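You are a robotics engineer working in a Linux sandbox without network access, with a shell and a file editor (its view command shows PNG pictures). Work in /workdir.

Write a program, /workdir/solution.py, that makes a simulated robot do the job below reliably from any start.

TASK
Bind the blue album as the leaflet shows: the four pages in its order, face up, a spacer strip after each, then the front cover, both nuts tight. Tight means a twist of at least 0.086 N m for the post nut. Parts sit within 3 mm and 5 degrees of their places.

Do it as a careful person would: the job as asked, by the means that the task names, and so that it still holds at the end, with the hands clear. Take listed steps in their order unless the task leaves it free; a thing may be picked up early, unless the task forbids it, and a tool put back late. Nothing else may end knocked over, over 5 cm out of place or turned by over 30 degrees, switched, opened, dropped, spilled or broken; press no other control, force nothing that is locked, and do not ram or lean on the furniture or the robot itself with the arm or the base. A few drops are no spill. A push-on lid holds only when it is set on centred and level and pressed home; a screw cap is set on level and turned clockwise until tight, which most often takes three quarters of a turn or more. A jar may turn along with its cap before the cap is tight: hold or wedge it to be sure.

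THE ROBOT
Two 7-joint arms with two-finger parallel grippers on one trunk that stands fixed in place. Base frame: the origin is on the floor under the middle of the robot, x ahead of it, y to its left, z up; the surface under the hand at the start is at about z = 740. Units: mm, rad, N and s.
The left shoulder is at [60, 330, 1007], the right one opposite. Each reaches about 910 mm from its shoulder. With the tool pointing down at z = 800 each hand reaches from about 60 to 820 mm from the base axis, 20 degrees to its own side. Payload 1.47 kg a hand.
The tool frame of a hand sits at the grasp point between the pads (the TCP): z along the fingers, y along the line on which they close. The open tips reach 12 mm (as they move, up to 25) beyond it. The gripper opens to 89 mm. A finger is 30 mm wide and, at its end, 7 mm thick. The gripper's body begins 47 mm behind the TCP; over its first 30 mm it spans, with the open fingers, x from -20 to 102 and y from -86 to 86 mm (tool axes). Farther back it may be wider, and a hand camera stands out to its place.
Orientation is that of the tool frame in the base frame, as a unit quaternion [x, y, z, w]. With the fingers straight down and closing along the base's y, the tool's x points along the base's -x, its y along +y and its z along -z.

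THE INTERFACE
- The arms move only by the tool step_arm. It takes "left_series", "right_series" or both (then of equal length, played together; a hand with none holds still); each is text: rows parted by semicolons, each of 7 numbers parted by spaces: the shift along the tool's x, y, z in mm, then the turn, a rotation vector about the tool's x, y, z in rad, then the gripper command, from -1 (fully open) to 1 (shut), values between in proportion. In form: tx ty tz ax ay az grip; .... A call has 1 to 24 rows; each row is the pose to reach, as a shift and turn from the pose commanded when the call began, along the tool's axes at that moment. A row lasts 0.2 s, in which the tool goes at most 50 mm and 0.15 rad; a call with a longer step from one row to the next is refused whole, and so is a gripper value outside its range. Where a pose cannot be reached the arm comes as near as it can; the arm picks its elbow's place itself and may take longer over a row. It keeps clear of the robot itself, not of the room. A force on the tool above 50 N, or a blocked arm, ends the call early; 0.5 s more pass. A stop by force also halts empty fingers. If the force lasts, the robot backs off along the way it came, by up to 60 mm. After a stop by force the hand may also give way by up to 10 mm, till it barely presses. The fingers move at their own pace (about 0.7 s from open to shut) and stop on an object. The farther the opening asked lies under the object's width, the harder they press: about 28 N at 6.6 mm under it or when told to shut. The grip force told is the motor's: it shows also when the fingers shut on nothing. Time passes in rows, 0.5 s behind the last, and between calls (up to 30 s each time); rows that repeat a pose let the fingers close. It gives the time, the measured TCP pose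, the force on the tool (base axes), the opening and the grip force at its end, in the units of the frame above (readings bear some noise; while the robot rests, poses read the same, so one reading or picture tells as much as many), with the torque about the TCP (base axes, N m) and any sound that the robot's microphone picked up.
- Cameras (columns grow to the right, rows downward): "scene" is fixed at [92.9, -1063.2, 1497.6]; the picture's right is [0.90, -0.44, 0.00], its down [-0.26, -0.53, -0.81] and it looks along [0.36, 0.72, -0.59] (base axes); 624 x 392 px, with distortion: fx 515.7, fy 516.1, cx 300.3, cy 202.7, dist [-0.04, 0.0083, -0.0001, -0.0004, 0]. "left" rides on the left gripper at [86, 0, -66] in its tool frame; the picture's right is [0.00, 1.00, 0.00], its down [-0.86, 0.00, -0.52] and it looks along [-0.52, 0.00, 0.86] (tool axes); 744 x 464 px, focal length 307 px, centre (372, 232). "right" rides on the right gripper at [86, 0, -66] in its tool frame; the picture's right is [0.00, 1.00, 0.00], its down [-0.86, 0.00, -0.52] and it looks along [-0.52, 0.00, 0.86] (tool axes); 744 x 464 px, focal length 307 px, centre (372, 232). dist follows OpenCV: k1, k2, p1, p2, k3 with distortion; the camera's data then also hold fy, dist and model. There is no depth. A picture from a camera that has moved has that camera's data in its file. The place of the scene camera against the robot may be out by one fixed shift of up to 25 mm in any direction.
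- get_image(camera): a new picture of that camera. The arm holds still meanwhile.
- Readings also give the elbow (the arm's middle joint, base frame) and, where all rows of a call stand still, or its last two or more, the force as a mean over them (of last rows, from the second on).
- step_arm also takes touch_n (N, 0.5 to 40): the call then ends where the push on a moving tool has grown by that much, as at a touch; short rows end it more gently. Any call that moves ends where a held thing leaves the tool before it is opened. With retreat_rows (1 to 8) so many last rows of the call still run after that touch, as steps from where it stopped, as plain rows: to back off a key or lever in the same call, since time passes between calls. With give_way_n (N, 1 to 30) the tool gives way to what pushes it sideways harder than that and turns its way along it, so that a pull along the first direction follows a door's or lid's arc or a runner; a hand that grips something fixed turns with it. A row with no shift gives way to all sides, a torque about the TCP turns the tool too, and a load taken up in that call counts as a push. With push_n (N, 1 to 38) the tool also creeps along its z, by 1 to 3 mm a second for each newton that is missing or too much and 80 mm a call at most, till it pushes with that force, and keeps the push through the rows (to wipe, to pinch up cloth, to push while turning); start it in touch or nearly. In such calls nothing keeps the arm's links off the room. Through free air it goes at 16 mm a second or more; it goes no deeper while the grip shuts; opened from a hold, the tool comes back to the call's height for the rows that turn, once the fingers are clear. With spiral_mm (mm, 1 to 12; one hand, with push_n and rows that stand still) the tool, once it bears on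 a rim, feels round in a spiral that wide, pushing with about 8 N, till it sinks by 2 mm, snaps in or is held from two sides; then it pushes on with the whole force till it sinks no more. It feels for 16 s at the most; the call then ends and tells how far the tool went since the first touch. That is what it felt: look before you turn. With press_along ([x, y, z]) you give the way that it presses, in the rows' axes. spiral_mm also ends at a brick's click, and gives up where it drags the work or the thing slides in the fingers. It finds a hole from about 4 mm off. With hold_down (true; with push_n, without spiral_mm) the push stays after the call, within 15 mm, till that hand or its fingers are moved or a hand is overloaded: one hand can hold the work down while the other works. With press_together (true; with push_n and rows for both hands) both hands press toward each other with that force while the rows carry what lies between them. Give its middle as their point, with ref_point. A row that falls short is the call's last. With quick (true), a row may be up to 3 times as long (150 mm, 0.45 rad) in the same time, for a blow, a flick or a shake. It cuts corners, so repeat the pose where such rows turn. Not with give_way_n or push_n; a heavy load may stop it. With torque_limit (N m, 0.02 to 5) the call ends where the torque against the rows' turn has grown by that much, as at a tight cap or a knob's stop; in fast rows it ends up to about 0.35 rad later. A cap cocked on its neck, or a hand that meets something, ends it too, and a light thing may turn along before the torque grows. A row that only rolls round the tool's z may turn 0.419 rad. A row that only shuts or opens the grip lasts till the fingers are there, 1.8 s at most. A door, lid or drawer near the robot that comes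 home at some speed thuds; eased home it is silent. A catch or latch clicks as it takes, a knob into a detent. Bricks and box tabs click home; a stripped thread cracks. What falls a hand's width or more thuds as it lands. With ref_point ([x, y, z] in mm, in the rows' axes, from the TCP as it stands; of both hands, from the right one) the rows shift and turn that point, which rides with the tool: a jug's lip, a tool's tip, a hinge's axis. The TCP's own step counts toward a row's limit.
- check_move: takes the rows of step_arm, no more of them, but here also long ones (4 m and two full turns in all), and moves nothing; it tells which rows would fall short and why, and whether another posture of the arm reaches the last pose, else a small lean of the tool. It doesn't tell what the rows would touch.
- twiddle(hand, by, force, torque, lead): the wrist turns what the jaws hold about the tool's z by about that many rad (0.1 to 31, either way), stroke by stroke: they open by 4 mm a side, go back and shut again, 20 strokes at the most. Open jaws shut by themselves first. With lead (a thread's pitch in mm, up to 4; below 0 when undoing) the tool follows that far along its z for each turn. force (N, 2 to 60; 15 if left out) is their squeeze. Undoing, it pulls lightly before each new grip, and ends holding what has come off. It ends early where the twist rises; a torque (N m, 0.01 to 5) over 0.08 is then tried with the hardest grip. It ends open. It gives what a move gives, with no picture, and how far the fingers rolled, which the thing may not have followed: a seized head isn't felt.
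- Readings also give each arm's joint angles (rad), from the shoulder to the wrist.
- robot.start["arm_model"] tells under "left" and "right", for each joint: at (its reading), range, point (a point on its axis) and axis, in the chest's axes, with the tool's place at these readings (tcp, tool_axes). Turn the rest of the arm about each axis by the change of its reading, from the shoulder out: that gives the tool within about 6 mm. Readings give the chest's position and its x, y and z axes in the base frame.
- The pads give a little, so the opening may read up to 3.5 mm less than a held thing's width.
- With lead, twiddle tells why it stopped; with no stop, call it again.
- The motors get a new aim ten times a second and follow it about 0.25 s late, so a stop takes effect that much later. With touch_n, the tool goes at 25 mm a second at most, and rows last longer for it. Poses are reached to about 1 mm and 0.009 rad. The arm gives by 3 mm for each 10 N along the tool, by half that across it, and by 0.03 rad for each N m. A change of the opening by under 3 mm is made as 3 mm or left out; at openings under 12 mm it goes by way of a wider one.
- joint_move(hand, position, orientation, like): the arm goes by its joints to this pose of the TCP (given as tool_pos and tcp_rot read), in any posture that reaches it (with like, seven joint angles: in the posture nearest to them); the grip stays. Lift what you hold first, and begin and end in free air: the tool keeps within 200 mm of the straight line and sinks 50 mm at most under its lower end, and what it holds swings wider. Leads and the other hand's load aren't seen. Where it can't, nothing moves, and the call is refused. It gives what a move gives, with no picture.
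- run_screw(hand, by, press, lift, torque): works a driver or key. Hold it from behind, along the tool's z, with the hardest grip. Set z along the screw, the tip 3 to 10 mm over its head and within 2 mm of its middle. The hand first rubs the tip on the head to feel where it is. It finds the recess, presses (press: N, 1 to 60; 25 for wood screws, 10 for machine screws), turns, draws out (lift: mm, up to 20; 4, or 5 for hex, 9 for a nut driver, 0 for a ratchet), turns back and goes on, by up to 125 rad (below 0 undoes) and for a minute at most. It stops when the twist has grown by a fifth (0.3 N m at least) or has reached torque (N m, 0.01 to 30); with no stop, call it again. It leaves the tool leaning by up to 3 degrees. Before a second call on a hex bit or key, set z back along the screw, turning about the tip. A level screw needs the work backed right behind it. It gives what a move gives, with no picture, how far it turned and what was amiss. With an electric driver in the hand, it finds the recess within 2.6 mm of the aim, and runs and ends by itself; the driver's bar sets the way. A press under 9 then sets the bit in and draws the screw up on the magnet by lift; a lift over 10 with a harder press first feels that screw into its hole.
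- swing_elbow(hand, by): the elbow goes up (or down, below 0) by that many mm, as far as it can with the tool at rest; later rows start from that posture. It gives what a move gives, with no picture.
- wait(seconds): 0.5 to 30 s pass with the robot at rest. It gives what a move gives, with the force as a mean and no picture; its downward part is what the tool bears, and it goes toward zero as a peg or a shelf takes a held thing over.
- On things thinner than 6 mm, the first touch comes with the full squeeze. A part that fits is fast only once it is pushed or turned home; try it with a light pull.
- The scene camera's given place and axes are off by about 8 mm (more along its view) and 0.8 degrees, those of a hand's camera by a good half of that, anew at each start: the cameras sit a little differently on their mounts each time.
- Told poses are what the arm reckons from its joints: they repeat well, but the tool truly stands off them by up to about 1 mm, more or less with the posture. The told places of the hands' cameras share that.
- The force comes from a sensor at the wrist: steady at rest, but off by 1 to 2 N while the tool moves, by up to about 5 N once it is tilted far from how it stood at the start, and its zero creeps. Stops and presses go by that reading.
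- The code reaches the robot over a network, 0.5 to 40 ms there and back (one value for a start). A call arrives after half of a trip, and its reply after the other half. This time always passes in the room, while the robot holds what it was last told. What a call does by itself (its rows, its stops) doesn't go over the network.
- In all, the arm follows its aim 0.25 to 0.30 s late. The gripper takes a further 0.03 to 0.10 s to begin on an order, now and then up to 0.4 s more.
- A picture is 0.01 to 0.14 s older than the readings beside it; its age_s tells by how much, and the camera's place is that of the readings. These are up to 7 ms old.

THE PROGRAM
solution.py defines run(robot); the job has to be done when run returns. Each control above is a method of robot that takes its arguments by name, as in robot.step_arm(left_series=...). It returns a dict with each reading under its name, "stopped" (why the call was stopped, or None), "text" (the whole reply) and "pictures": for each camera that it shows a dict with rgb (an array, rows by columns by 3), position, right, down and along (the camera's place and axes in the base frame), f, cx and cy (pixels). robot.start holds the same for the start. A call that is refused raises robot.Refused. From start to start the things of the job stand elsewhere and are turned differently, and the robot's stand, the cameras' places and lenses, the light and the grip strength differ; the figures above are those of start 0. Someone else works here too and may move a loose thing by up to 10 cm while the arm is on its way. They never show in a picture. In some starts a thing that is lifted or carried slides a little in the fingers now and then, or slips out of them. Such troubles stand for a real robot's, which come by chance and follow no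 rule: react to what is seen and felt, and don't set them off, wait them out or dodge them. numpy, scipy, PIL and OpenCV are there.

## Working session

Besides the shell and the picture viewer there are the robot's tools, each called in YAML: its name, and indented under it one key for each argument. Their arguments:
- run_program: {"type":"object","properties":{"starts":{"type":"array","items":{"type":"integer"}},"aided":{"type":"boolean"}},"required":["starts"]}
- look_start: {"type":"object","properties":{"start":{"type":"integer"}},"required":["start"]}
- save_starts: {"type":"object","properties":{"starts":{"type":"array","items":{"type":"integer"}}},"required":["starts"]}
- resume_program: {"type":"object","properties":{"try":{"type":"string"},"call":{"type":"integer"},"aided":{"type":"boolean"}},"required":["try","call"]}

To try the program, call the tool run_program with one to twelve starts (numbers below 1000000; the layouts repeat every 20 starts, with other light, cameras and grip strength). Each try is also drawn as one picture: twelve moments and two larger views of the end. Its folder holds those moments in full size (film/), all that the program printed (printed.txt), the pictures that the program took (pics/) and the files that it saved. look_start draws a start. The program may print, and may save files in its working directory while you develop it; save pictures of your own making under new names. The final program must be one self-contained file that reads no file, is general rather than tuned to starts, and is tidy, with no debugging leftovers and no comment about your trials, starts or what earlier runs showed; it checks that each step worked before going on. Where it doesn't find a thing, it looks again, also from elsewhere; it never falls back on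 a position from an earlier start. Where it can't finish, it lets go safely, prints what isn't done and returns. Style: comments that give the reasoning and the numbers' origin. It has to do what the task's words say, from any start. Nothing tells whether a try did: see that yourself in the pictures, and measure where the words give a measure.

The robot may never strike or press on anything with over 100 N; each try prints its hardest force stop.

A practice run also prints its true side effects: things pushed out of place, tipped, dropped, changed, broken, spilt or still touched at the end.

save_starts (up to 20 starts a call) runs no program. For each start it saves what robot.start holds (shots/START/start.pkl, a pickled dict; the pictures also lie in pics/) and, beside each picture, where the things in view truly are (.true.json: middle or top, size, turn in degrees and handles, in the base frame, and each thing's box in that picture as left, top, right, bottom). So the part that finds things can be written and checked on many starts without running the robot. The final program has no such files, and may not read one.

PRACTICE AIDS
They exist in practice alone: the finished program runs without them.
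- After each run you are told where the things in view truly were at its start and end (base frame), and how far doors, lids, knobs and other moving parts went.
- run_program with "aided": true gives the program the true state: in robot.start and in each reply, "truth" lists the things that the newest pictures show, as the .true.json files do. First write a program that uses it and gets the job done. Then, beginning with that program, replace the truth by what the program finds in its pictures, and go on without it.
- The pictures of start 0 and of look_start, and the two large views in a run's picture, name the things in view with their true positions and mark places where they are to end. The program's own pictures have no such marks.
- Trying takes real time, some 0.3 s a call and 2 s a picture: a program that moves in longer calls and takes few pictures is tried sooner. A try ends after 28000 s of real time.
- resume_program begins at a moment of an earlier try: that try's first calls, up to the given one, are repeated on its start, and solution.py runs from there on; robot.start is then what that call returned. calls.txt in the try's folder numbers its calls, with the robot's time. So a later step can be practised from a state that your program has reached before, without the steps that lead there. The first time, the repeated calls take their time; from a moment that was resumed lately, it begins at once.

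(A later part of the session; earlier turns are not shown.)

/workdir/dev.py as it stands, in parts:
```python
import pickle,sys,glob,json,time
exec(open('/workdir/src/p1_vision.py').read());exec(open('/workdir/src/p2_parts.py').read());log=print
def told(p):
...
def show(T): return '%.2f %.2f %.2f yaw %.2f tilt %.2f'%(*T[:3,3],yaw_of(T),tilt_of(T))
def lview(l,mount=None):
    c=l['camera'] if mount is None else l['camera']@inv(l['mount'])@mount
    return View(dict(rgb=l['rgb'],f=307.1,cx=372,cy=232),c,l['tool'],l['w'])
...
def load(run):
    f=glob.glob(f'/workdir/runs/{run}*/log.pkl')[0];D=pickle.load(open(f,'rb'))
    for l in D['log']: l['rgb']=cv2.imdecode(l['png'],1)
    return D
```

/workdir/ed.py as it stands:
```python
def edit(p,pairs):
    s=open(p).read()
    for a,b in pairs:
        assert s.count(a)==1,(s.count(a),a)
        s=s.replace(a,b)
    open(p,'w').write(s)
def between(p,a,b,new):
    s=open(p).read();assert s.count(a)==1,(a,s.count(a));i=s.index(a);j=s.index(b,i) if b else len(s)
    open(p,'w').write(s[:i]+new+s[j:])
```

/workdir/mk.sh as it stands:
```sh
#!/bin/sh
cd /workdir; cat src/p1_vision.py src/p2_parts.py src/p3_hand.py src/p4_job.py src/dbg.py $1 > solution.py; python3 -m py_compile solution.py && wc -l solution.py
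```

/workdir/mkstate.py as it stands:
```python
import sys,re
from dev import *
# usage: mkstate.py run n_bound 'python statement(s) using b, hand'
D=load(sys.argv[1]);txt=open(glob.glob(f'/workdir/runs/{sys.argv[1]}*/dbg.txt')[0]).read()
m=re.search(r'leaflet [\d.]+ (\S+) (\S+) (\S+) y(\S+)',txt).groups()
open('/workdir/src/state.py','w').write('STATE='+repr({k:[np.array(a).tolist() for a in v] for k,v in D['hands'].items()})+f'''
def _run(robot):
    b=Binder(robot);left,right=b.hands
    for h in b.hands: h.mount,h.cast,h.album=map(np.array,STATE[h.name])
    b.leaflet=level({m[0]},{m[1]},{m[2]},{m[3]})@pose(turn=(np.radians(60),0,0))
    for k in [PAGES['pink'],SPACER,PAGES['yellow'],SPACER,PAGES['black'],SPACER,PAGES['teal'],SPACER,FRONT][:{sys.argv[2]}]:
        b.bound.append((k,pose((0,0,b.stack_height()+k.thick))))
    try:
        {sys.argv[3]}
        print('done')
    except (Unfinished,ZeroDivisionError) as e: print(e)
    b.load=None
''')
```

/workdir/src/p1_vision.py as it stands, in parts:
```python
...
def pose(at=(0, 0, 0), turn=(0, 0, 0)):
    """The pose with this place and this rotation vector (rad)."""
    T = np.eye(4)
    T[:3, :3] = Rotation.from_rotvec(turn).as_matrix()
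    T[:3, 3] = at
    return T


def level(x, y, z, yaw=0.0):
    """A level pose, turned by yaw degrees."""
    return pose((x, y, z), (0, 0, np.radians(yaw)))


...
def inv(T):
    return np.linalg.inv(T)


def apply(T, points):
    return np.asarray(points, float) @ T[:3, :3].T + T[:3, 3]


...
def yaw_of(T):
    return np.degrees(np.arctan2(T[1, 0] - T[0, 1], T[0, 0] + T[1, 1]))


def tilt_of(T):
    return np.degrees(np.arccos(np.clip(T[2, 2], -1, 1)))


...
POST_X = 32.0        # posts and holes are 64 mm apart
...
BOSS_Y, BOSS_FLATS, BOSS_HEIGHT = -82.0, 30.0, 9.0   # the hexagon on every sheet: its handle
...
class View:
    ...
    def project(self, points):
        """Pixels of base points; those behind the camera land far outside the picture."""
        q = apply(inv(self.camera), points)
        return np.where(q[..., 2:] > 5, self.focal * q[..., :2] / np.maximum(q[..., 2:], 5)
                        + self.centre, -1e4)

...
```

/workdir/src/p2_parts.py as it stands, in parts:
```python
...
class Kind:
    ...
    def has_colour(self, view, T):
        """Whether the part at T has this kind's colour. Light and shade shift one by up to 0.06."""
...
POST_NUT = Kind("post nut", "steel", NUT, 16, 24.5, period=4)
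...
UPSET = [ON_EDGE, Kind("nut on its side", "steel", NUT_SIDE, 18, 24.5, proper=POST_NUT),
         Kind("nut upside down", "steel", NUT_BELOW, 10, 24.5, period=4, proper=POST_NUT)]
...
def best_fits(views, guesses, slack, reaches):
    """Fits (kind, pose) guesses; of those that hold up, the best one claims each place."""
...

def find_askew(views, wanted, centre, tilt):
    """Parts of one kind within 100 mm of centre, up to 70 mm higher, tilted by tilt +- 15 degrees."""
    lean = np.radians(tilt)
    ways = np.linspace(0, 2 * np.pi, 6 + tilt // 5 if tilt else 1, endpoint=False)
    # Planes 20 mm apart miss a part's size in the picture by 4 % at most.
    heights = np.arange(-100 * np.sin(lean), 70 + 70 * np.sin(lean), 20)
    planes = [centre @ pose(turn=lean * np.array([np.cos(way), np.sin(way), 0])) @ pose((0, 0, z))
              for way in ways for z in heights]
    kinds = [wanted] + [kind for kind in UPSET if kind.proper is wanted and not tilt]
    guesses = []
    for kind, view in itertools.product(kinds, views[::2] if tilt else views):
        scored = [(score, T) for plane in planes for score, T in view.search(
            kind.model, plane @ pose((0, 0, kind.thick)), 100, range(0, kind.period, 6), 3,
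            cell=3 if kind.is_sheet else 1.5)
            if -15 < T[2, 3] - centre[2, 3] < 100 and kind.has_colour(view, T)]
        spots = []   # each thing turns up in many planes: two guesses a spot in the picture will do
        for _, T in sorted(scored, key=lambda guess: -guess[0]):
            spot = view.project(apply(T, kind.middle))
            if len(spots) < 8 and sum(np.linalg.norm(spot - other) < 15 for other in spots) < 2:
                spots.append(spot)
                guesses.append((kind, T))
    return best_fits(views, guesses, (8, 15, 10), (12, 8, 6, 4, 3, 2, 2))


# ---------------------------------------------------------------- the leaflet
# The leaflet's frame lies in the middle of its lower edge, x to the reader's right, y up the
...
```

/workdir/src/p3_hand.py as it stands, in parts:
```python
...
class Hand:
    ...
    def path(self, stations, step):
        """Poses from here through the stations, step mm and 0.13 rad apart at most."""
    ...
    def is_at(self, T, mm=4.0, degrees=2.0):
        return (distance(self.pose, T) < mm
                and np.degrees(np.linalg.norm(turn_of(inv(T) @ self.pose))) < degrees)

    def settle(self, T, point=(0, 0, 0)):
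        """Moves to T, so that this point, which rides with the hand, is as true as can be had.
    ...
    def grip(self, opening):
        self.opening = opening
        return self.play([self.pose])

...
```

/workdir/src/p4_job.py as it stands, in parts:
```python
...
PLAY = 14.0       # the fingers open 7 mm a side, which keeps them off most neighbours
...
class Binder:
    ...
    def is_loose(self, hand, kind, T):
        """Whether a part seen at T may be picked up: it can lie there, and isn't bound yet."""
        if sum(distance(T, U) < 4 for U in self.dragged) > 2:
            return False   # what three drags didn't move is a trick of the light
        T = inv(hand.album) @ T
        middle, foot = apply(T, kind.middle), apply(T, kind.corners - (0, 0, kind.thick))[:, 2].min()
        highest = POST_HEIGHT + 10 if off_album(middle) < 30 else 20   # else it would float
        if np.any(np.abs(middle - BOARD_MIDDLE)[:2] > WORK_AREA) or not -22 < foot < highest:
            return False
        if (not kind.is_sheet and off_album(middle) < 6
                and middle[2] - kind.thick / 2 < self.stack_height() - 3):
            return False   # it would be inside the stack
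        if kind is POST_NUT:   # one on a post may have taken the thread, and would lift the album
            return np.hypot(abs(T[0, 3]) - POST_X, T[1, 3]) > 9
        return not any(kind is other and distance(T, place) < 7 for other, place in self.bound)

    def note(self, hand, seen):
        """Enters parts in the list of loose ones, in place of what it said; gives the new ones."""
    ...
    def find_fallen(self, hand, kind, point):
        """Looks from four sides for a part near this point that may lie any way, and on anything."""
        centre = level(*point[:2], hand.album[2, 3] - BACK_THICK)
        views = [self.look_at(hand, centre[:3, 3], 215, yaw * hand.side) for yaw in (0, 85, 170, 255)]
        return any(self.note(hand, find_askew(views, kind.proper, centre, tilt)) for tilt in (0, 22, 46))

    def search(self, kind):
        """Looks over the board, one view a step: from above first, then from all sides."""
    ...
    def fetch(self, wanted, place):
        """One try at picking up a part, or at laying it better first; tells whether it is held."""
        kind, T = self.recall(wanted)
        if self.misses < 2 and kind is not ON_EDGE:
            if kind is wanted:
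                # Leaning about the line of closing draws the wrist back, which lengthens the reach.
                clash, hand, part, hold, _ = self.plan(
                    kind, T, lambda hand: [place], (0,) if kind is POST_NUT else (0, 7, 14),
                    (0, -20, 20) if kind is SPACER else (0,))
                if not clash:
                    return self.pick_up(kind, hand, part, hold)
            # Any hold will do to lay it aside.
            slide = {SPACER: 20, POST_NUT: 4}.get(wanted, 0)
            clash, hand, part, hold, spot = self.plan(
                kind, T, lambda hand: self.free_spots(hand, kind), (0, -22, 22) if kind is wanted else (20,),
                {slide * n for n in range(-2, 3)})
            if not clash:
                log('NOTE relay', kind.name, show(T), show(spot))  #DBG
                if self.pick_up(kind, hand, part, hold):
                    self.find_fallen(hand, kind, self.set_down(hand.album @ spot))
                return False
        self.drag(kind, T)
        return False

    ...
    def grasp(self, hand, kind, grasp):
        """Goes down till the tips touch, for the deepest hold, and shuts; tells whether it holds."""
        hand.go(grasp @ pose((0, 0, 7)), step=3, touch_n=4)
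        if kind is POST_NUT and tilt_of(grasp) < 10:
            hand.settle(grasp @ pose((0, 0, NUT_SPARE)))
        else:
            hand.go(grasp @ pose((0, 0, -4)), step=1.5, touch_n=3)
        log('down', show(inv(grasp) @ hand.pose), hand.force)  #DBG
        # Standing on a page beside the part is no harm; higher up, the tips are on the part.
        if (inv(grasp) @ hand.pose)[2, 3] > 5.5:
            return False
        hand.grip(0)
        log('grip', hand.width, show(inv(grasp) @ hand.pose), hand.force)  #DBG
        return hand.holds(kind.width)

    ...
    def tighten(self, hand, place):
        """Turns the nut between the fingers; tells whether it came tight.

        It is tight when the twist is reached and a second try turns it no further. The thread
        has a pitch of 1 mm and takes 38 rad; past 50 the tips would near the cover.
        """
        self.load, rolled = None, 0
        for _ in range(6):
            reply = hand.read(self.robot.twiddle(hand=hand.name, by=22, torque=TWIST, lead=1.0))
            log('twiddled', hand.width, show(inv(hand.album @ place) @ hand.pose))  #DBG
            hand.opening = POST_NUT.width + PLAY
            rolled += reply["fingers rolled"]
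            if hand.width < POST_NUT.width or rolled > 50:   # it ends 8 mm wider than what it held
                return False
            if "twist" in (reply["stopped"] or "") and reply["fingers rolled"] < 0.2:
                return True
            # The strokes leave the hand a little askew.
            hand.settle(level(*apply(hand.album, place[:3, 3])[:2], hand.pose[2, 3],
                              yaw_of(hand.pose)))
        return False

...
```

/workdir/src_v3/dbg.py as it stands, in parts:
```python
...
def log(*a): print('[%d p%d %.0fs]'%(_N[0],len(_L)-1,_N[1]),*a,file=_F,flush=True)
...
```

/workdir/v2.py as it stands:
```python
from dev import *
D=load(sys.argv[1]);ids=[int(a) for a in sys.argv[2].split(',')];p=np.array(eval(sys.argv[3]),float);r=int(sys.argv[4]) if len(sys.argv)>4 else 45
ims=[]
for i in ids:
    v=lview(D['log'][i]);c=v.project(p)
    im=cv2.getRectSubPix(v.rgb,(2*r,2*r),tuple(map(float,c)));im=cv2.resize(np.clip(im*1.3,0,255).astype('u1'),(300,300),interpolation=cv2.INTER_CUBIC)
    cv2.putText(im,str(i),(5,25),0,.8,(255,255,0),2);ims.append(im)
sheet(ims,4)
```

resume_program:
  try: "015_start22"
  call: 298

```text
start 22: the program ran to its end; ended at 767 s after 75 calls; force stops 0; side effects: mini cap0 is still touched; picture: runs/031_start22/film.png
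truly, at the start (base frame, mm): pink page middle [385.0, -264.0, 755.0], turned -88.0 degrees; spacer strip middle [398.0, -408.0, 753.0], turned 80.0 degrees; yellow page middle [540.0, 166.0, 755.0], turned -93.0 degrees; spacer strip middle [385.0, 295.0, 753.0], turned -92.0 degrees; black page middle [540.0, -264.0, 755.0], turned -92.0 degrees; spacer strip middle [540.0, -395.0, 753.0], turned -93.0 degrees; teal page middle [385.0, 166.0, 755.0], turned -87.0 degrees; spacer strip middle [540.0, 295.0, 753.0], turned -88.0 degrees; front cover middle [372.0, -50.0, 755.0], turned -92.0 degrees; post nut middle [448.0, -163.0, 757.0], turned -90.0 degrees; post nut middle [448.0, 63.0, 757.0], turned -90.0 degrees; grey project board middle [460.0, -50.0, 747.0], turned -90.0 degrees; back cover middle [535.0, -50.0, 781.0], turned -90.0 degrees; album leaflet middle [764.0, -119.0, 873.0], turned -96.0 degrees
truly, at the end (base frame, mm): pink page middle [534.0, -49.0, 759.0], turned -90.0 degrees; spacer strip middle [535.0, 19.0, 760.0], turned 90.0 degrees; yellow page middle [534.0, -49.0, 771.0], turned -90.0 degrees; spacer strip middle [534.0, 18.0, 784.0], turned -90.0 degrees; black page middle [536.0, -49.0, 783.0], turned -90.0 degrees; spacer strip middle [534.0, 18.0, 772.0], turned -90.0 degrees; teal page middle [535.0, -48.0, 795.0], turned -90.0 degrees; front cover middle [535.0, -49.0, 807.0], turned -90.0 degrees; post nut middle [501.0, 18.0, 822.0], turned -98.0 degrees; post nut middle [567.0, 19.0, 813.0], turned -111.0 degrees; back cover middle [535.0, -49.0, 781.0], turned -90.0 degrees; grey project board middle [460.0, -50.0, 747.0], turned -90.0 degrees; album leaflet middle [764.0, -119.0, 873.0], turned -96.0 degrees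; napkin middle [730.0, 511.0, 767.0], its own corners [[629.0, 617.0, 785.0], [667.0, 480.0, 740.0], [822.0, 416.0, 748.0], [881.0, 497.0, 755.0]], 23% lying open
division by zero
```

```bash
cd /workdir; ./L 031 'confirm|down|grip|nut on'
```

```text
[9 p3 621s] seen [('post nut', '436.76 -154.70 757.99 y0.00 t23.15')]
[13 p4 636s] confirm post nut 0.27 503.58 22.70 824.65 y-0.00 t0.00 False
[13 p4 636s] cost ((4), 0, 0)
[13 p4 636s] cost ((0), 0, 22)
[13 p4 636s] NOTE relay post nut 436.76 -154.70 757.99 y0.00 t23.15 -180.00 240.00 12.00 y0.00 t0.00
[13 p4 636s] FETCH post nut left 436.76 -154.70 757.99 y150.00 t23.15 hold 11.82 0.00 13.26 y0.00 t22.00
[16 p5 642s] confirm post nut 0.57 438.76 -155.51 756.97 y150.00 t23.16 True
[25 p9 660s] seen [('post nut', '438.05 -155.60 761.12 y-0.00 t0.79')]
[25 p9 660s] cost ((0), 0, 0)
[25 p9 660s] FETCH post nut right 438.05 -155.60 761.12 y-0.00 t0.79 hold 0.00 0.00 9.50 y0.00 t0.00
[30 p10 678s] confirm post nut 0.47 437.31 -154.05 761.11 y-0.00 t0.79 True
[32 p11 680s] seen []
[40 p15 696s] seen [('post nut', '437.24 -154.88 756.53 y0.00 t24.97')]
[40 p15 696s] NOTE drag post nut 437.24 -154.88 756.53 y0.00 t24.97 right 437.24 -154.88 782.03 y-120.00 t0.00 [-22.5  -38.97   0.  ] ((0), 0)
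[42 p15 709s] pressed 437.80 -154.60 798.60 y-120.10 t0.26 [-0.3 -0.6  0.7]
[43 p15 715s] dragged 415.30 -194.40 783.50 y-120.10 t0.26 [-0.5 -0.6  0.6]
[52 p19 732s] seen [('post nut', '445.13 -162.85 765.06 y-0.00 t4.15')]
[52 p19 732s] cost ((0), 0, 0)
[52 p19 732s] FETCH post nut right 445.13 -162.85 765.06 y-0.00 t4.15 hold 0.00 0.00 9.50 y0.00 t0.00
[55 p20 744s] confirm post nut 1.0 446.08 -164.27 764.66 y-0.00 t4.12 True
[60 p21 748s] confirm post nut 0.9 446.84 -163.69 764.71 y0.00 t4.07 True
[64 p21 753s] down -0.42 0.06 4.05 y0.01 t0.25 [-0.4 -0.7  0.3]
[65 p21 754s] grip 24.5 -0.42 -0.04 4.06 y0.01 t0.25 [-0.6 -0.7  0.3]
[75 p22 767s] nut on 1.9 [-0.4 -0.5  1.1]
[75 p22 767s] END 17.055911079
```

```bash
cd /workdir; cat > /tmp/e.py <<'EOF'
import sys; sys.path.insert(0,'/workdir')
from ed import *
between('src/p2_parts.py','def find_askew(','# ---------------------------------------------------------------- the leaflet','''def guesses_askew(views, wanted, centre, tilt):
    """Guesses at parts of one kind: within 100 mm of centre, tilted by tilt +- 15 degrees."""
    lean = np.radians(tilt)
    ways = np.linspace(0, 2 * np.pi, 6 + tilt // 5 if tilt else 1, endpoint=False)
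    # Up to the posts' tips. Planes 20 mm apart miss a part's size in the picture by 4 % at most.
    heights = np.arange(-100 * np.sin(lean), 70 + 70 * np.sin(lean), 20)
    planes = [centre @ pose(turn=lean * np.array([np.cos(way), np.sin(way), 0])) @ pose((0, 0, z))
              for way in ways for z in heights]
    kinds = [wanted] + [kind for kind in UPSET if kind.proper is wanted and not tilt]
    for kind, view in itertools.product(kinds, views[::2] if tilt else views):
        scored = [(score, T) for plane in planes for score, T in view.search(
            kind.model, plane @ pose((0, 0, kind.thick)), 100, range(0, kind.period, 6), 3,
            cell=3 if kind.is_sheet else 1.5)
            if -15 < T[2, 3] - centre[2, 3] < 100 and kind.has_colour(view, T)]
        spots = []   # each thing turns up in many planes: two guesses a spot in the picture will do
        for _, T in sorted(scored, key=lambda guess: -guess[0]):
            spot = view.project(apply(T, kind.middle))
            if len(spots) < 8 and sum(np.linalg.norm(spot - other) < 15 for other in spots) < 2:
                spots.append(spot)
                yield kind, T


def find_askew(views, wanted, centre, tilts):
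    """Parts of one kind near centre that lie on anything, at about these tilts."""
    guesses = [guess for tilt in tilts for guess in guesses_askew(views, wanted, centre, tilt)]
    return best_fits(views, guesses, (8, 15, 10), (12, 8, 6, 4, 3, 2, 2))


''')
edit('src/p4_job.py',[
("""        return any(self.note(hand, find_askew(views, kind.proper, centre, tilt)) for tilt in (0, 22, 46))
""","""        # The likelier tilts go first. But a tipped nut half fits a level one, so these compete.
        stages = [(0, 22, 46)] if kind.proper is POST_NUT else [(0,), (22,), (46,)]
        return any(self.note(hand, find_askew(views, kind.proper, centre, tilts)) for tilts in stages)
""")])
EOF
python3 /tmp/e.py; cat > t15.py <<'EOF'
from dev import *
import dev; dev.log=lambda *a:0
cases={'side':('020_start106',[97,98,99],POST_NUT,(503,68)),'inv':('020_start105',[75,78],POST_NUT,(517,169)),'tip':('016_start22',[0,1,2,3],POST_NUT,(449,-146)),
't1':('031',[0,1,2,3],POST_NUT,(449,-146)),'t2':('031',[6,7,8,9],POST_NUT,(437,-154)),'t3':('031',[12,13,14,15],POST_NUT,(437,-154)),'t4':('031',[16,17,18,19],POST_NUT,(425,-177)),
'g1':('023',[11,12,13,14],POST_NUT,(354,248)),'g2':('023',[17,18,19,20],POST_NUT,(354,248)),'g3':('023',[68,69,70,71],POST_NUT,(398,353)),'g4':('022',[18,19,20,21],POST_NUT,(306,-111)),
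'i2':('022',[0,1,2,3],POST_NUT,(517,169)),'i3':('024',[5,6,7,8],POST_NUT,(490,170))}
for k in sys.argv[1:] or cases:
    run,ids,kind,c=cases[k];D=load(run);views=[lview(D['log'][i]) for i in ids]
    t=time.time();r=find_askew(views,kind,level(*c,749),(0,22,46))
    print(k,'%.1fs'%(time.time()-t),[(k.name,show(T)) for k,T in r])
EOF
python3 t15.py; python3 v2.py 031 0,1,2,3 437,-154,760 25
```

```text
side 6.6s [('post nut', '567.77 68.78 819.98 yaw -0.00 tilt 3.17'), ('nut on its side', '493.73 144.86 767.20 yaw -79.91 tilt 5.24')]
inv 3.3s [('nut upside down', '497.09 207.78 757.06 yaw -0.00 tilt 1.82'), ('post nut', '614.90 182.02 761.27 yaw -1.92 tilt 57.30')]
tip 8.2s [('post nut', '434.44 -153.86 766.23 yaw -2.27 tilt 49.16')]
t1 7.7s [('post nut', '434.89 -153.85 766.07 yaw -2.88 tilt 46.42')]
t2 7.8s [('post nut', '434.25 -152.71 763.07 yaw -2.43 tilt 46.70')]
t3 7.9s [('post nut', '434.40 -154.19 766.06 yaw -1.62 tilt 48.21')]
t4 7.7s [('post nut', '445.14 -162.94 764.72 yaw -0.00 tilt 2.70')]
g1 8.1s [('nut on its side', '354.75 248.74 765.74 yaw 90.25 tilt 11.05')]
g2 8.6s [('nut on its side', '355.68 248.86 764.91 yaw 89.54 tilt 6.36')]
g3 8.1s [('nut on its side', '348.57 261.55 763.91 yaw 84.80 tilt 39.22')]
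g4 8.4s [('post nut', '306.75 -111.84 763.84 yaw 0.00 tilt 1.97')]
i2 7.0s [('nut upside down', '496.85 207.42 759.69 yaw -0.00 tilt 0.12'), ('post nut', '618.81 215.02 753.94 yaw -1.73 tilt 58.04')]
i3 7.4s [('post nut', '567.47 68.84 820.35 yaw -0.00 tilt 2.81'), ('nut upside down', '488.92 161.76 758.03 yaw -0.00 tilt 0.29')]
```

View /workdir/v/a.png

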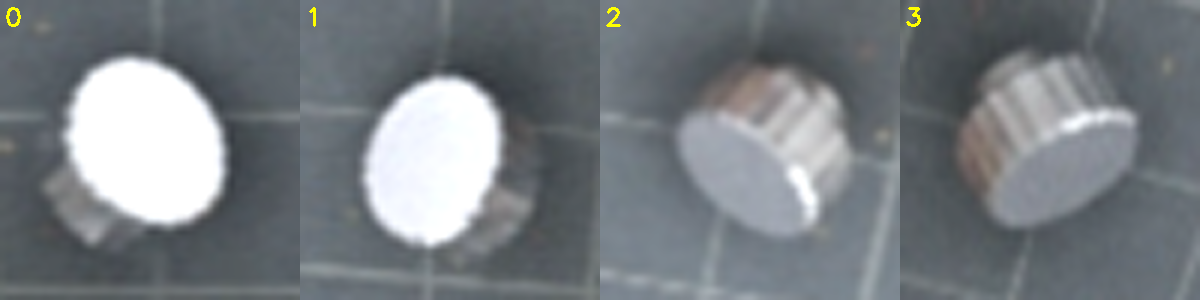

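```bash
cd /workdir; cat > /tmp/e.py <<'EOF'
import sys; sys.path.insert(0,'/workdir')
from ed import *
edit('src/p4_job.py',[
("""        if kind is POST_NUT:   # one on a post may have taken the thread, and would lift the album
            return np.hypot(abs(T[0, 3]) - POST_X, T[1, 3]) > 9
""","""        if kind is POST_NUT:
            # One on a post may have taken the thread, and would lift the album. One that has
            # tipped rests at 45 degrees; those at 60 are printed on the leaflet.
            return np.hypot(abs(T[0, 3]) - POST_X, T[1, 3]) > 9 and tilt_of(T) < 53
""")])
EOF
python3 /tmp/e.py; ./mk.sh src/state.py
```

```text
1417 solution.py
```

resume_program:
  try: "015_start22"
  call: 298

```text
start 22: the program ran to its end; ended at 825 s after 92 calls; force stops 0; side effects: mini cap0 is still touched; picture: runs/032_start22/film.png
truly, at the start (base frame, mm): pink page middle [385.0, -264.0, 755.0], turned -88.0 degrees; spacer strip middle [398.0, -408.0, 753.0], turned 80.0 degrees; yellow page middle [540.0, 166.0, 755.0], turned -93.0 degrees; spacer strip middle [385.0, 295.0, 753.0], turned -92.0 degrees; black page middle [540.0, -264.0, 755.0], turned -92.0 degrees; spacer strip middle [540.0, -395.0, 753.0], turned -93.0 degrees; teal page middle [385.0, 166.0, 755.0], turned -87.0 degrees; spacer strip middle [540.0, 295.0, 753.0], turned -88.0 degrees; front cover middle [372.0, -50.0, 755.0], turned -92.0 degrees; post nut middle [448.0, -163.0, 757.0], turned -90.0 degrees; post nut middle [448.0, 63.0, 757.0], turned -90.0 degrees; grey project board middle [460.0, -50.0, 747.0], turned -90.0 degrees; back cover middle [535.0, -50.0, 781.0], turned -90.0 degrees; album leaflet middle [764.0, -119.0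, 873.0], turned -96.0 degrees
truly, at the end (base frame, mm): pink page middle [534.0, -49.0, 759.0], turned -90.0 degrees; spacer strip middle [535.0, 19.0, 760.0], turned 90.0 degrees; yellow page middle [534.0, -49.0, 771.0], turned -90.0 degrees; spacer strip middle [534.0, 18.0, 784.0], turned -90.0 degrees; black page middle [535.0, -49.0, 783.0], turned -90.0 degrees; spacer strip middle [534.0, 18.0, 772.0], turned -90.0 degrees; teal page middle [535.0, -48.0, 795.0], turned -90.0 degrees; front cover middle [535.0, -49.0, 807.0], turned -90.0 degrees; post nut middle [503.0, 19.0, 819.0], turned -96.0 degrees; post nut middle [567.0, 19.0, 813.0], turned -111.0 degrees; back cover middle [535.0, -49.0, 781.0], turned -90.0 degrees; grey project board middle [460.0, -50.0, 747.0], turned -90.0 degrees; album leaflet middle [764.0, -119.0, 873.0], turned -96.0 degrees; napkin middle [730.0, 511.0, 767.0], its own corners [[629.0, 617.0, 785.0], [667.0, 480.0, 740.0], [822.0, 416.0, 748.0], [881.0, 497.0, 755.0]], 23% lying open
division by zero
```

```bash
cd /workdir; ./L 032 'confirm|down|grip|nut on'
```

```text
[9 p3 621s] seen [('post nut', '434.96 -153.91 766.10 y-3.07 t46.30')]
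[13 p4 640s] confirm post nut 0.25 503.47 22.89 824.37 y-0.00 t0.00 False
[13 p4 640s] cost ((0), 0, 0)
[13 p4 640s] FETCH post nut right 434.96 -153.91 766.10 y146.93 t46.30 hold 0.00 0.00 9.50 y0.00 t0.00
[17 p5 652s] confirm post nut 0.76 435.02 -153.45 765.15 y146.94 t46.31 True
[21 p6 656s] confirm post nut 0.8 434.91 -152.54 763.49 y146.93 t46.34 True
[23 p6 659s] down -4.67 0.49 9.34 y-0.20 t0.37 [-0.7 -0.8  1.1]
[35 p10 684s] seen [('post nut', '434.70 -154.02 766.16 y-1.96 t47.02')]
[35 p10 684s] cost ((0), 0, 0)
[35 p10 684s] FETCH post nut right 434.70 -154.02 766.16 y148.04 t47.02 hold 0.00 0.00 9.50 y0.00 t0.00
[37 p11 696s] confirm post nut 0.81 434.87 -153.34 763.89 y148.04 t47.07 True
[42 p12 700s] confirm post nut 0.83 434.65 -152.73 763.04 y148.03 t47.09 True
[44 p12 704s] down -4.04 0.72 9.40 y-0.11 t0.08 [-1.3 -0.8  2.1]
[56 p16 728s] seen [('post nut', '434.67 -154.08 766.08 y5.33 t47.04')]
[56 p16 728s] NOTE drag post nut 434.67 -154.08 766.08 y5.33 t47.04 right 434.67 -154.08 791.58 y-144.67 t0.00 [-40.67 -19.25   0.  ] ((0), 0)
[60 p16 750s] pressed 434.40 -154.00 795.80 y-144.83 t0.11 [-0.3 -0.8  0.3]
[61 p16 755s] dragged 393.80 -173.50 777.40 y-144.72 t0.16 [-0.5 -0.6  0.3]
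[71 p20 774s] seen [('post nut', '445.42 -162.30 765.45 y-0.00 t5.96')]
[71 p20 774s] cost ((0), 0, 0)
[71 p20 774s] FETCH post nut right 445.42 -162.30 765.45 y-0.00 t5.96 hold 0.00 0.00 9.50 y0.00 t0.00
[74 p21 791s] confirm post nut 0.98 445.73 -163.80 765.24 y-0.00 t5.93 True
[77 p22 793s] confirm post nut 0.65 445.79 -163.98 765.64 y-0.00 t5.91 True
[79 p22 796s] down -0.22 0.12 3.94 y0.11 t0.16 [-0.7 -0.7  0.5]
[80 p22 797s] grip 24.7 -0.20 0.23 4.14 y-0.35 t0.14 [-0.6 -0.2  0.7]
[92 p23 825s] nut on 2.9 [ 0.1 -0.3  0.7]
[92 p23 825s] END 33.67870461
```

```bash
cd /workdir; cat > /tmp/e.py <<'EOF'
import sys; sys.path.insert(0,'/workdir')
from ed import *
edit('src/p4_job.py',[
("""        # Standing on a page beside the part is no harm; higher up, the tips are on the part.
        if (inv(grasp) @ hand.pose)[2, 3] > 5.5:
""","""        # The upper third of the handle is enough; higher up, the tips may stand on the part.
        if (inv(grasp) @ hand.pose)[2, 3] > (BOSS_HEIGHT if kind.is_sheet else kind.thick) * 2 / 3:
"""),
("""        for _ in range(6):
            reply =""","""        for _ in range(6):
            # Strokes that aren't centred on the post would rock the album.
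            centred = level(*apply(hand.album, place[:3, 3])[:2], hand.pose[2, 3], yaw_of(hand.pose))
            if hand.opening or not hand.is_at(centred, 2, 2):
                if not hand.opening: log('NOTE regrip', show(inv(centred) @ hand.pose))  #DBG
                hand.grip(POST_NUT.width + PLAY)
                hand.settle(centred)
            reply ="""),
("""            # The strokes leave the hand a little askew.
            hand.settle(level(*apply(hand.album, place[:3, 3])[:2], hand.pose[2, 3],
                              yaw_of(hand.pose)))
""","")])
EOF
python3 /tmp/e.py; python3 mkstate.py 015_start22 9 'b.bound.append((POST_NUT,pose((32,0,68))));b.find_fallen(right,POST_NUT,np.array([449,-146,750.]));b.search=lambda k:(1/0 for _ in [0]);b.fasten(-32)'; ./mk.sh src/state.py
```

```text
1420 solution.py
```

resume_program:
  try: "015_start22"
  call: 298

```text
start 22: the program ran to its end; ended at 1109 s after 156 calls; force stops 0; side effects: none; picture: runs/033_start22/film.png
truly, at the start (base frame, mm): pink page middle [385.0, -264.0, 755.0], turned -88.0 degrees; spacer strip middle [398.0, -408.0, 753.0], turned 80.0 degrees; yellow page middle [540.0, 166.0, 755.0], turned -93.0 degrees; spacer strip middle [385.0, 295.0, 753.0], turned -92.0 degrees; black page middle [540.0, -264.0, 755.0], turned -92.0 degrees; spacer strip middle [540.0, -395.0, 753.0], turned -93.0 degrees; teal page middle [385.0, 166.0, 755.0], turned -87.0 degrees; spacer strip middle [540.0, 295.0, 753.0], turned -88.0 degrees; front cover middle [372.0, -50.0, 755.0], turned -92.0 degrees; post nut middle [448.0, -163.0, 757.0], turned -90.0 degrees; post nut middle [448.0, 63.0, 757.0], turned -90.0 degrees; grey project board middle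 [460.0, -50.0, 747.0], turned -90.0 degrees; back cover middle [535.0, -50.0, 781.0], turned -90.0 degrees; album leaflet middle [764.0, -119.0, 873.0], turned -96.0 degrees
truly, at the end (base frame, mm): pink page middle [535.0, -50.0, 759.0], turned -90.0 degrees; yellow page middle [535.0, -50.0, 771.0], turned -90.0 degrees; black page middle [536.0, -50.0, 783.0], turned -90.0 degrees; teal page middle [536.0, -49.0, 795.0], turned -90.0 degrees; front cover middle [536.0, -50.0, 807.0], turned -90.0 degrees; post nut middle [504.0, 18.0, 813.0], turned 51.0 degrees; post nut middle [568.0, 18.0, 813.0], turned -111.0 degrees; back cover middle [536.0, -50.0, 781.0], turned -90.0 degrees; grey project board middle [460.0, -50.0, 747.0], turned -90.0 degrees; album leaflet middle [764.0, -119.0, 873.0], turned -96.0 degrees; napkin middle [730.0, 511.0, 767.0], its own corners [[629.0, 617.0, 785.0], [667.0, 480.0, 740.0], [822.0, 416.0, 748.0], [881.0, 497.0, 755.0]], 23% lying open
done
```

```bash
cd /workdir; ./L 033 'confirm|down|grip|nut on|twiddled|in hand|work'
```

```text
[9 p3 621s] seen [('post nut', '434.66 -154.04 766.06 y-1.77 t47.02')]
[13 p4 642s] confirm post nut 0.23 505.42 16.34 823.81 y0.00 t0.00 False
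[13 p4 642s] cost ((0), 0, 0)
[13 p4 642s] FETCH post nut right 434.66 -154.04 766.06 y148.23 t47.02 hold 0.00 0.00 9.50 y0.00 t0.00
[17 p5 654s] confirm post nut 0.92 434.58 -153.42 763.65 y148.22 t47.06 True
[20 p6 656s] confirm post nut 0.82 434.32 -153.10 763.09 y148.21 t47.08 True
[22 p6 659s] down -3.94 -0.10 9.35 y-0.59 t0.22 [-0.9 -0.7  1.1]
[23 p6 661s] grip 24.5 -4.11 -0.39 9.62 y-0.54 t0.10 [-0.1  0.1  1.4]
[27 p7 671s] in hand [0.79] -3.63 -0.06 19.02 y-0.54 t0.13 was -4.11 -0.39 19.12 y-0.54 t0.10
[29 p7 674s] work 0 3 1.3 -32.24 0.05 74.67 y0.13 t0.18 [-0.7 -0.6  0.8]
[31 p7 680s] work 1.0 3 1.3 -32.54 0.05 74.67 y0.13 t0.18 [-0.5 -0.5  1.5]
[33 p7 686s] work 1.0 3 1.4 -32.54 0.15 74.57 y0.13 t0.18 [-0.5 -0.4  1.5]
[34 p7 691s] work 1.5 3 1.5 -32.30 1.23 74.48 y0.24 t0.27 [-1.1 -0.2  4.7]
[35 p7 692s] nut on 1.6 [-0.8 -0.8  1.7]
[35 p7 692s] NOTE regrip -4.22 0.99 0.00 y-0.00 t0.11
[41 p7 700s] STOP twiddle the jaws are shut, and hold nothing
[41 p7 700s] twiddled 0.0 -0.42 -0.59 25.28 y-0.41 t0.16
[46 p8 709s] confirm post nut 0.2 503.99 15.42 824.37 y0.00 t0.00 False
[46 p8 709s] FALLEN post nut [503.42  15.99 822.52]
[61 p12 747s] seen [('nut upside down', '463.60 -1.60 760.34 y-0.00 t1.11')]
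[61 p12 747s] cost ((0), 0, 20)
[61 p12 747s] NOTE relay nut upside down 463.60 -1.60 760.34 y-0.00 t1.11 -180.00 -260.00 20.00 y-90.00 t70.00
[61 p12 747s] FETCH nut upside down right 463.60 -1.60 760.34 y-0.00 t1.11 hold -10.59 0.00 19.09 y0.00 t20.00
[65 p13 767s] confirm nut upside down 0.88 463.91 -2.56 760.75 y0.00 t1.15 True
[68 p14 769s] confirm nut upside down 0.77 463.57 -1.70 760.97 y0.00 t1.17 True
[70 p14 774s] down -0.15 0.80 -1.90 y-0.09 t0.28 [-0.6 -0.5  0.4]
[71 p14 775s] grip 23.5 0.67 1.28 -1.13 y-0.11 t0.36 [0.1 0.7 2.3]
[92 p18 827s] seen [('nut on its side', '352.88 -244.85 767.66 y-91.49 t12.09')]
[92 p18 827s] cost ((0), 0, 20)
[92 p18 827s] NOTE relay nut on its side 352.88 -244.85 767.66 y-91.49 t12.09 -180.00 -260.00 20.00 y-90.00 t70.00
[92 p18 827s] FETCH nut on its side right 352.88 -244.85 767.66 y-91.49 t12.09 hold -10.59 0.00 11.09 y0.00 t20.00
[96 p19 849s] confirm nut on its side 0.77 352.88 -245.02 767.68 y-90.85 t12.08 True
[100 p19 855s] down -1.02 -0.01 4.96 y0.24 t0.17 [-0.3 -0.7  0.3]
[101 p19 856s] grip 23.5 0.29 0.27 4.23 y-0.01 t0.20 [-0.1 -0.7  0.2]
[116 p23 888s] seen [('post nut', '356.45 -241.15 765.43 y-0.00 t0.58')]
[116 p23 888s] cost ((0), 0, 0)
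[116 p23 888s] FETCH post nut right 356.45 -241.15 765.43 y-0.00 t0.58 hold 0.00 0.00 9.50 y0.00 t0.00
[120 p24 908s] confirm post nut 1.0 356.42 -242.18 765.59 y-0.00 t0.60 True
[124 p25 911s] confirm post nut 0.98 356.36 -242.48 765.98 y-0.00 t0.62 True
[127 p25 915s] down -0.23 -0.27 3.62 y-0.34 t0.13 [-0.4 -0.5  0.6]
[128 p25 916s] grip 24.5 -0.23 -0.27 3.62 y0.23 t0.13 [-0.2 -0.7  0.6]
[131 p26 921s] in hand [0.87] 0.02 0.45 13.37 y0.23 t0.13 was -0.23 -0.27 13.12 y0.23 t0.13
[135 p26 926s] work 0 3 3.4 -32.66 -0.27 72.61 y-0.06 t0.13 [ 0.  -0.2  0.9]
[136 p26 928s] nut on 3.4 [ 0.  -0.1  1.2]
[137 p26 991s] twiddled 37.2 0.09 0.91 14.38 y68.63 t0.69
[140 p26 1052s] twiddled 37.2 -0.21 1.21 11.18 y58.90 t0.36
[145 p26 1078s] twiddled 36.5 -0.72 0.11 11.88 y-140.92 t0.32
[150 p26 1094s] twiddled 36.5 0.39 0.50 12.08 y-140.92 t0.16
[156 p27 1109s] confirm post nut 1.0 502.51 15.27 824.86 y-0.00 t0.00 True
[156 p27 1109s] END 36.978295714
```

```bash
cd /workdir; grep -h 'nut on [0-9-]' runs/01[789]*/dbg.txt runs/020*/dbg.txt | awk '{print $6}' | sort -n | tr '\n' ' '; cat > /tmp/e.py <<'EOF'
import sys; sys.path.insert(0,'/workdir')
from ed import *
edit('src/p4_job.py',[
("""            if kind is wanted:
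                # Leaning""","""            # A tipped nut can't be held true enough for its post.
            if kind is wanted and not (kind is POST_NUT and tilt_of(T) > 15):
                # Leaning""")])
EOF
python3 /tmp/e.py; ./mk.sh src/chaos.py
```

```text
1.4 1.6 1.6 1.7 1.8 1.9 1.9 1.9 2.0 2.0 2.0 2.0 2.0 2.0 2.0 2.1 2.1 2.1 2.2 2.3 2.3 2.3 2.3 2.3 2.3 2.3 2.3 2.3 2.4 2.4 2.4 2.4 2.5 2.5 2.6 2.7 2.7 2.7 2.7 2.8 3.1 3.2 3.2 3.7 3.7 4.0 5.3 6.0 6.2 1433 solution.py
```

run_program:
  starts: [108,109,110,111,112,113]

```text
start 108: the program ran to its end; ended at 1684 s after 701 calls; force stops 0; side effects: none; picture: runs/034_start108/film.png
truly, at the start (base frame, mm): pink page middle [385.0, -214.0, 755.0], turned -88.0 degrees; spacer strip middle [385.0, -345.0, 753.0], turned -87.0 degrees; yellow page middle [540.0, 216.0, 755.0], turned -93.0 degrees; spacer strip middle [385.0, 345.0, 753.0], turned -92.0 degrees; black page middle [540.0, -214.0, 755.0], turned -92.0 degrees; spacer strip middle [540.0, -345.0, 753.0], turned -93.0 degrees; teal page middle [385.0, 216.0, 755.0], turned -87.0 degrees; spacer strip middle [540.0, 345.0, 753.0], turned -88.0 degrees; front cover middle [372.0, 0.0, 755.0], turned -92.0 degrees; post nut middle [448.0, -113.0, 757.0], turned -90.0 degrees; post nut middle [448.0, 113.0, 757.0], turned -90.0 degrees; grey project board middle [460.0, 0.0, 747.0], turned -90.0 degrees; back cover middle [535.0, 0.0, 781.0], turned -90.0 degrees; album leaflet middle [778.0, -51.0, 873.0], turned -96.0 degrees; napkin middle [731.0, 561.0, 767.0], its own corners [[629.0, 667.0, 785.0], [667.0, 530.0, 740.0], [822.0, 465.0, 748.0], [881.0, 546.0, 755.0]], 23% lying open
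truly, at the end (base frame, mm): pink page middle [535.0, 1.0, 759.0], turned -90.0 degrees; yellow page middle [535.0, 2.0, 771.0], turned -90.0 degrees; black page middle [536.0, 1.0, 783.0], turned -90.0 degrees; teal page middle [536.0, 1.0, 795.0], turned -89.0 degrees; front cover middle [535.0, 0.0, 807.0], turned -90.0 degrees; post nut middle [503.0, 68.0, 813.0], turned -120.0 degrees; post nut middle [567.0, 68.0, 813.0], turned -16.0 degrees; grey project board middle [460.0, 0.0, 747.0], turned -90.0 degrees; back cover middle [535.0, 0.0, 781.0], turned -90.0 degrees; napkin middle [731.0, 561.0, 767.0], its own corners [[629.0, 667.0, 785.0], [667.0, 530.0, 740.0], [822.0, 465.0, 748.0], [881.0, 546.0, 755.0]], 23% lying open
The album is bound and both nuts are tight.

start 109: the program ran to its end; ended at 4020 s after 1248 calls; force stops 1, the hardest at 50 N; side effects: none; picture: runs/034_start109/film.png
truly, at the start (base frame, mm): pink page middle [335.0, -214.0, 755.0], turned -88.0 degrees; spacer strip middle [335.0, -345.0, 753.0], turned -87.0 degrees; yellow page middle [490.0, 216.0, 755.0], turned -93.0 degrees; spacer strip middle [335.0, 345.0, 753.0], turned -92.0 degrees; black page middle [490.0, -214.0, 755.0], turned -92.0 degrees; spacer strip middle [490.0, -345.0, 753.0], turned -93.0 degrees; teal page middle [335.0, 216.0, 755.0], turned -87.0 degrees; spacer strip middle [490.0, 345.0, 753.0], turned -88.0 degrees; front cover middle [322.0, 0.0, 755.0], turned -92.0 degrees; post nut middle [398.0, -113.0, 757.0], turned -90.0 degrees; post nut middle [398.0, 113.0, 757.0], turned -90.0 degrees; grey project board middle [410.0, 0.0, 747.0], turned -90.0 degrees; back cover middle [485.0, 0.0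, 781.0], turned -90.0 degrees
truly, at the end (base frame, mm): pink page middle [520.0, -1.0, 762.0], turned -94.0 degrees; spacer strip middle [525.0, 66.0, 766.0], turned -94.0 degrees; yellow page middle [520.0, -1.0, 774.0], turned -95.0 degrees; spacer strip middle [525.0, 65.0, 790.0], turned -94.0 degrees; black page middle [520.0, -1.0, 786.0], turned -95.0 degrees; spacer strip middle [525.0, 66.0, 778.0], turned -95.0 degrees; teal page middle [519.0, -2.0, 798.0], turned -95.0 degrees; spacer strip middle [524.0, 109.0, 758.0], turned -1.0 degrees; front cover middle [356.0, 7.0, 755.0], turned -95.0 degrees; post nut middle [427.0, -110.0, 757.0], turned -93.0 degrees; post nut middle [437.0, 113.0, 757.0], turned -91.0 degrees; napkin middle [680.0, 561.0, 767.0], its own corners [[579.0, 667.0, 785.0], [617.0, 530.0, 740.0], [772.0, 466.0, 748.0], [831.0, 547.0, 755.0]], 23% lying open; grey project board middle [445.0, 2.0, 747.0], turned -93.0 degrees; back cover middle [521.0, -2.0, 785.0], turned -94.0 degrees
Stopped: the spacer strip couldn't be put on. Not put on: spacer strip, front cover, post nut, post nut

start 110: the program ran to its end; ended at 1217 s after 510 calls; force stops 0; side effects: none; picture: runs/034_start110/film.png
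truly, at the start (base frame, mm): pink page middle [485.0, -214.0, 755.0], turned -88.0 degrees; spacer strip middle [476.0, -359.0, 753.0], turned 165.0 degrees; yellow page middle [640.0, 216.0, 755.0], turned -93.0 degrees; spacer strip middle [505.0, 345.0, 753.0], turned 97.0 degrees; black page middle [660.0, -229.0, 755.0], turned -142.0 degrees; spacer strip middle [640.0, -345.0, 753.0], turned -93.0 degrees; teal page middle [485.0, 216.0, 755.0], turned -87.0 degrees; spacer strip middle [640.0, 345.0, 753.0], turned -88.0 degrees; front cover middle [472.0, 0.0, 755.0], turned -92.0 degrees; post nut middle [548.0, -113.0, 757.0], turned -90.0 degrees; post nut middle [548.0, 113.0, 757.0], turned -90.0 degrees; grey project board middle [560.0, 0.0, 747.0], turned -90.0 degrees; back cover middle [635.0, 0.0, 781.0], turned -90.0 degrees
truly, at the end (base frame, mm): pink page middle [634.0, 1.0, 759.0], turned -90.0 degrees; spacer strip middle [634.0, 69.0, 760.0], turned -90.0 degrees; yellow page middle [635.0, 1.0, 771.0], turned -90.0 degrees; black page middle [634.0, 2.0, 783.0], turned -90.0 degrees; spacer strip middle [635.0, 68.0, 784.0], turned -90.0 degrees; teal page middle [635.0, 1.0, 795.0], turned -90.0 degrees; spacer strip middle [635.0, 68.0, 772.0], turned -90.0 degrees; front cover middle [634.0, 1.0, 807.0], turned -90.0 degrees; post nut middle [603.0, 68.0, 813.0], turned -56.0 degrees; post nut middle [667.0, 68.0, 813.0], turned -120.0 degrees; grey project board middle [560.0, 0.0, 747.0], turned -90.0 degrees
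The album is bound and both nuts are tight.

start 111: the program ran to its end; ended at 1270 s after 552 calls; force stops 0; side effects: none; picture: runs/034_start111/film.png
truly, at the start (base frame, mm): pink page middle [435.0, -314.0, 755.0], turned -88.0 degrees; spacer strip middle [451.0, -454.0, 753.0], turned 54.0 degrees; yellow page middle [590.0, 116.0, 755.0], turned -93.0 degrees; spacer strip middle [465.0, 251.0, 753.0], turned -115.0 degrees; black page middle [590.0, -314.0, 755.0], turned -92.0 degrees; spacer strip middle [590.0, -445.0, 753.0], turned -93.0 degrees; teal page middle [435.0, 116.0, 755.0], turned -87.0 degrees; spacer strip middle [590.0, 245.0, 753.0], turned -88.0 degrees; front cover middle [422.0, -100.0, 755.0], turned -92.0 degrees; post nut middle [498.0, -213.0, 757.0], turned -90.0 degrees; post nut middle [498.0, 13.0, 757.0], turned -90.0 degrees; grey project board middle [510.0, -100.0, 747.0], turned -90.0 degrees; back cover middle [585.0, -100.0, 781.0], turned -90.0 degrees
truly, at the end (base frame, mm): pink page middle [586.0, -98.0, 759.0], turned -89.0 degrees; spacer strip middle [585.0, -31.0, 760.0], turned 89.0 degrees; yellow page middle [585.0, -98.0, 771.0], turned -90.0 degrees; spacer strip middle [585.0, -31.0, 784.0], turned 89.0 degrees; black page middle [585.0, -98.0, 783.0], turned -90.0 degrees; spacer strip middle [586.0, -31.0, 772.0], turned -90.0 degrees; teal page middle [585.0, -98.0, 795.0], turned -91.0 degrees; front cover middle [585.0, -99.0, 807.0], turned -90.0 degrees; post nut middle [617.0, -31.0, 813.0], turned -72.0 degrees; post nut middle [553.0, -31.0, 813.0], turned 25.0 degrees; grey project board middle [510.0, -100.0, 747.0], turned -90.0 degrees; back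 cover middle [585.0, -99.0, 781.0], turned -90.0 degrees; napkin middle [781.0, 461.0, 767.0], its own corners [[679.0, 567.0, 785.0], [717.0, 430.0, 740.0], [872.0, 366.0, 748.0], [931.0, 447.0, 755.0]], 23% lying open
The album is bound and both nuts are tight.

start 112: the program ran to its end; ended at 3056 s after 1129 calls; force stops 1, the hardest at 50 N; side effects: none; picture: runs/034_start112/film.png
truly, at the start (base frame, mm): pink page middle [385.0, -264.0, 755.0], turned -88.0 degrees; spacer strip middle [385.0, -395.0, 753.0], turned -87.0 degrees; yellow page middle [540.0, 166.0, 755.0], turned -93.0 degrees; spacer strip middle [376.0, 312.0, 753.0], turned 28.0 degrees; black page middle [540.0, -264.0, 755.0], turned -92.0 degrees; spacer strip middle [539.0, -386.0, 753.0], turned 95.0 degrees; teal page middle [385.0, 166.0, 755.0], turned -87.0 degrees; spacer strip middle [540.0, 295.0, 753.0], turned -88.0 degrees; front cover middle [372.0, -50.0, 755.0], turned -92.0 degrees; post nut middle [448.0, -163.0, 757.0], turned -90.0 degrees; post nut middle [448.0, 63.0, 757.0], turned -90.0 degrees; grey project board middle [460.0, -50.0, 747.0], turned -90.0 degrees; back cover middle [535.0, -50.0, 781.0], turned -90.0 degrees; album leaflet middle [767.0, -80.0, 873.0], turned -83.0 degrees
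truly, at the end (base frame, mm): pink page middle [570.0, -48.0, 759.0], turned -89.0 degrees; spacer strip middle [568.0, 19.0, 760.0], turned -89.0 degrees; yellow page middle [571.0, -47.0, 771.0], turned -89.0 degrees; spacer strip middle [569.0, 20.0, 784.0], turned -89.0 degrees; black page middle [571.0, -47.0, 782.0], turned -89.0 degrees; spacer strip middle [569.0, 20.0, 772.0], turned 91.0 degrees; teal page middle [568.0, -48.0, 794.0], turned -90.0 degrees; spacer strip middle [567.0, 71.0, 753.0], turned -90.0 degrees; front cover middle [407.0, -51.0, 755.0], turned -91.0 degrees; post nut middle [485.0, -163.0, 757.0], turned -89.0 degrees; post nut middle [481.0, 63.0, 757.0], turned -89.0 degrees; grey project board middle [495.0, -50.0, 747.0], turned -89.0 degrees; back cover middle [570.0, -49.0, 781.0], turned -89.0 degrees; napkin middle [730.0, 511.0, 767.0], its own corners [[629.0, 617.0, 785.0], [667.0, 480.0, 740.0], [822.0, 416.0, 748.0], [881.0, 497.0, 755.0]], 23% lying open
Stopped: the spacer strip couldn't be put on. Not put on: spacer strip, front cover, post nut, post nut

start 113: the program ran to its end; ended at 1596 s after 709 calls; force stops 0; side effects: none; picture: runs/034_start113/film.png
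truly, at the start (base frame, mm): pink page middle [385.0, -214.0, 755.0], turned -88.0 degrees; spacer strip middle [385.0, -345.0, 753.0], turned -87.0 degrees; yellow page middle [540.0, 216.0, 755.0], turned -93.0 degrees; spacer strip middle [385.0, 345.0, 753.0], turned -92.0 degrees; black page middle [540.0, -214.0, 755.0], turned -92.0 degrees; spacer strip middle [540.0, -345.0, 753.0], turned -93.0 degrees; teal page middle [385.0, 216.0, 755.0], turned -87.0 degrees; spacer strip middle [540.0, 345.0, 753.0], turned -88.0 degrees; front cover middle [372.0, 0.0, 755.0], turned -92.0 degrees; post nut middle [448.0, -113.0, 757.0], turned -90.0 degrees; post nut middle [448.0, 113.0, 757.0], turned -90.0 degrees; grey project board middle [460.0, 0.0, 747.0], turned -90.0 degrees; back cover middle [535.0, 0.0, 781.0], turned -90.0 degrees
truly, at the end (base frame, mm): pink page middle [534.0, 1.0, 759.0], turned -90.0 degrees; yellow page middle [535.0, 2.0, 771.0], turned -90.0 degrees; black page middle [534.0, 2.0, 783.0], turned -90.0 degrees; teal page middle [535.0, 1.0, 795.0], turned -90.0 degrees; front cover middle [535.0, 1.0, 807.0], turned -90.0 degrees; post nut middle [567.0, 68.0, 813.0], turned -153.0 degrees; post nut middle [503.0, 68.0, 813.0], turned 101.0 degrees; grey project board middle [460.0, 0.0, 747.0], turned -90.0 degrees; back cover middle [535.0, 0.0, 781.0], turned -90.0 degrees; napkin middle [731.0, 561.0, 767.0], its own corners [[629.0, 667.0, 785.0], [667.0, 530.0, 740.0], [822.0, 465.0, 748.0], [881.0, 546.0, 755.0]], 23% lying open
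The album is bound and both nuts are tight.
```

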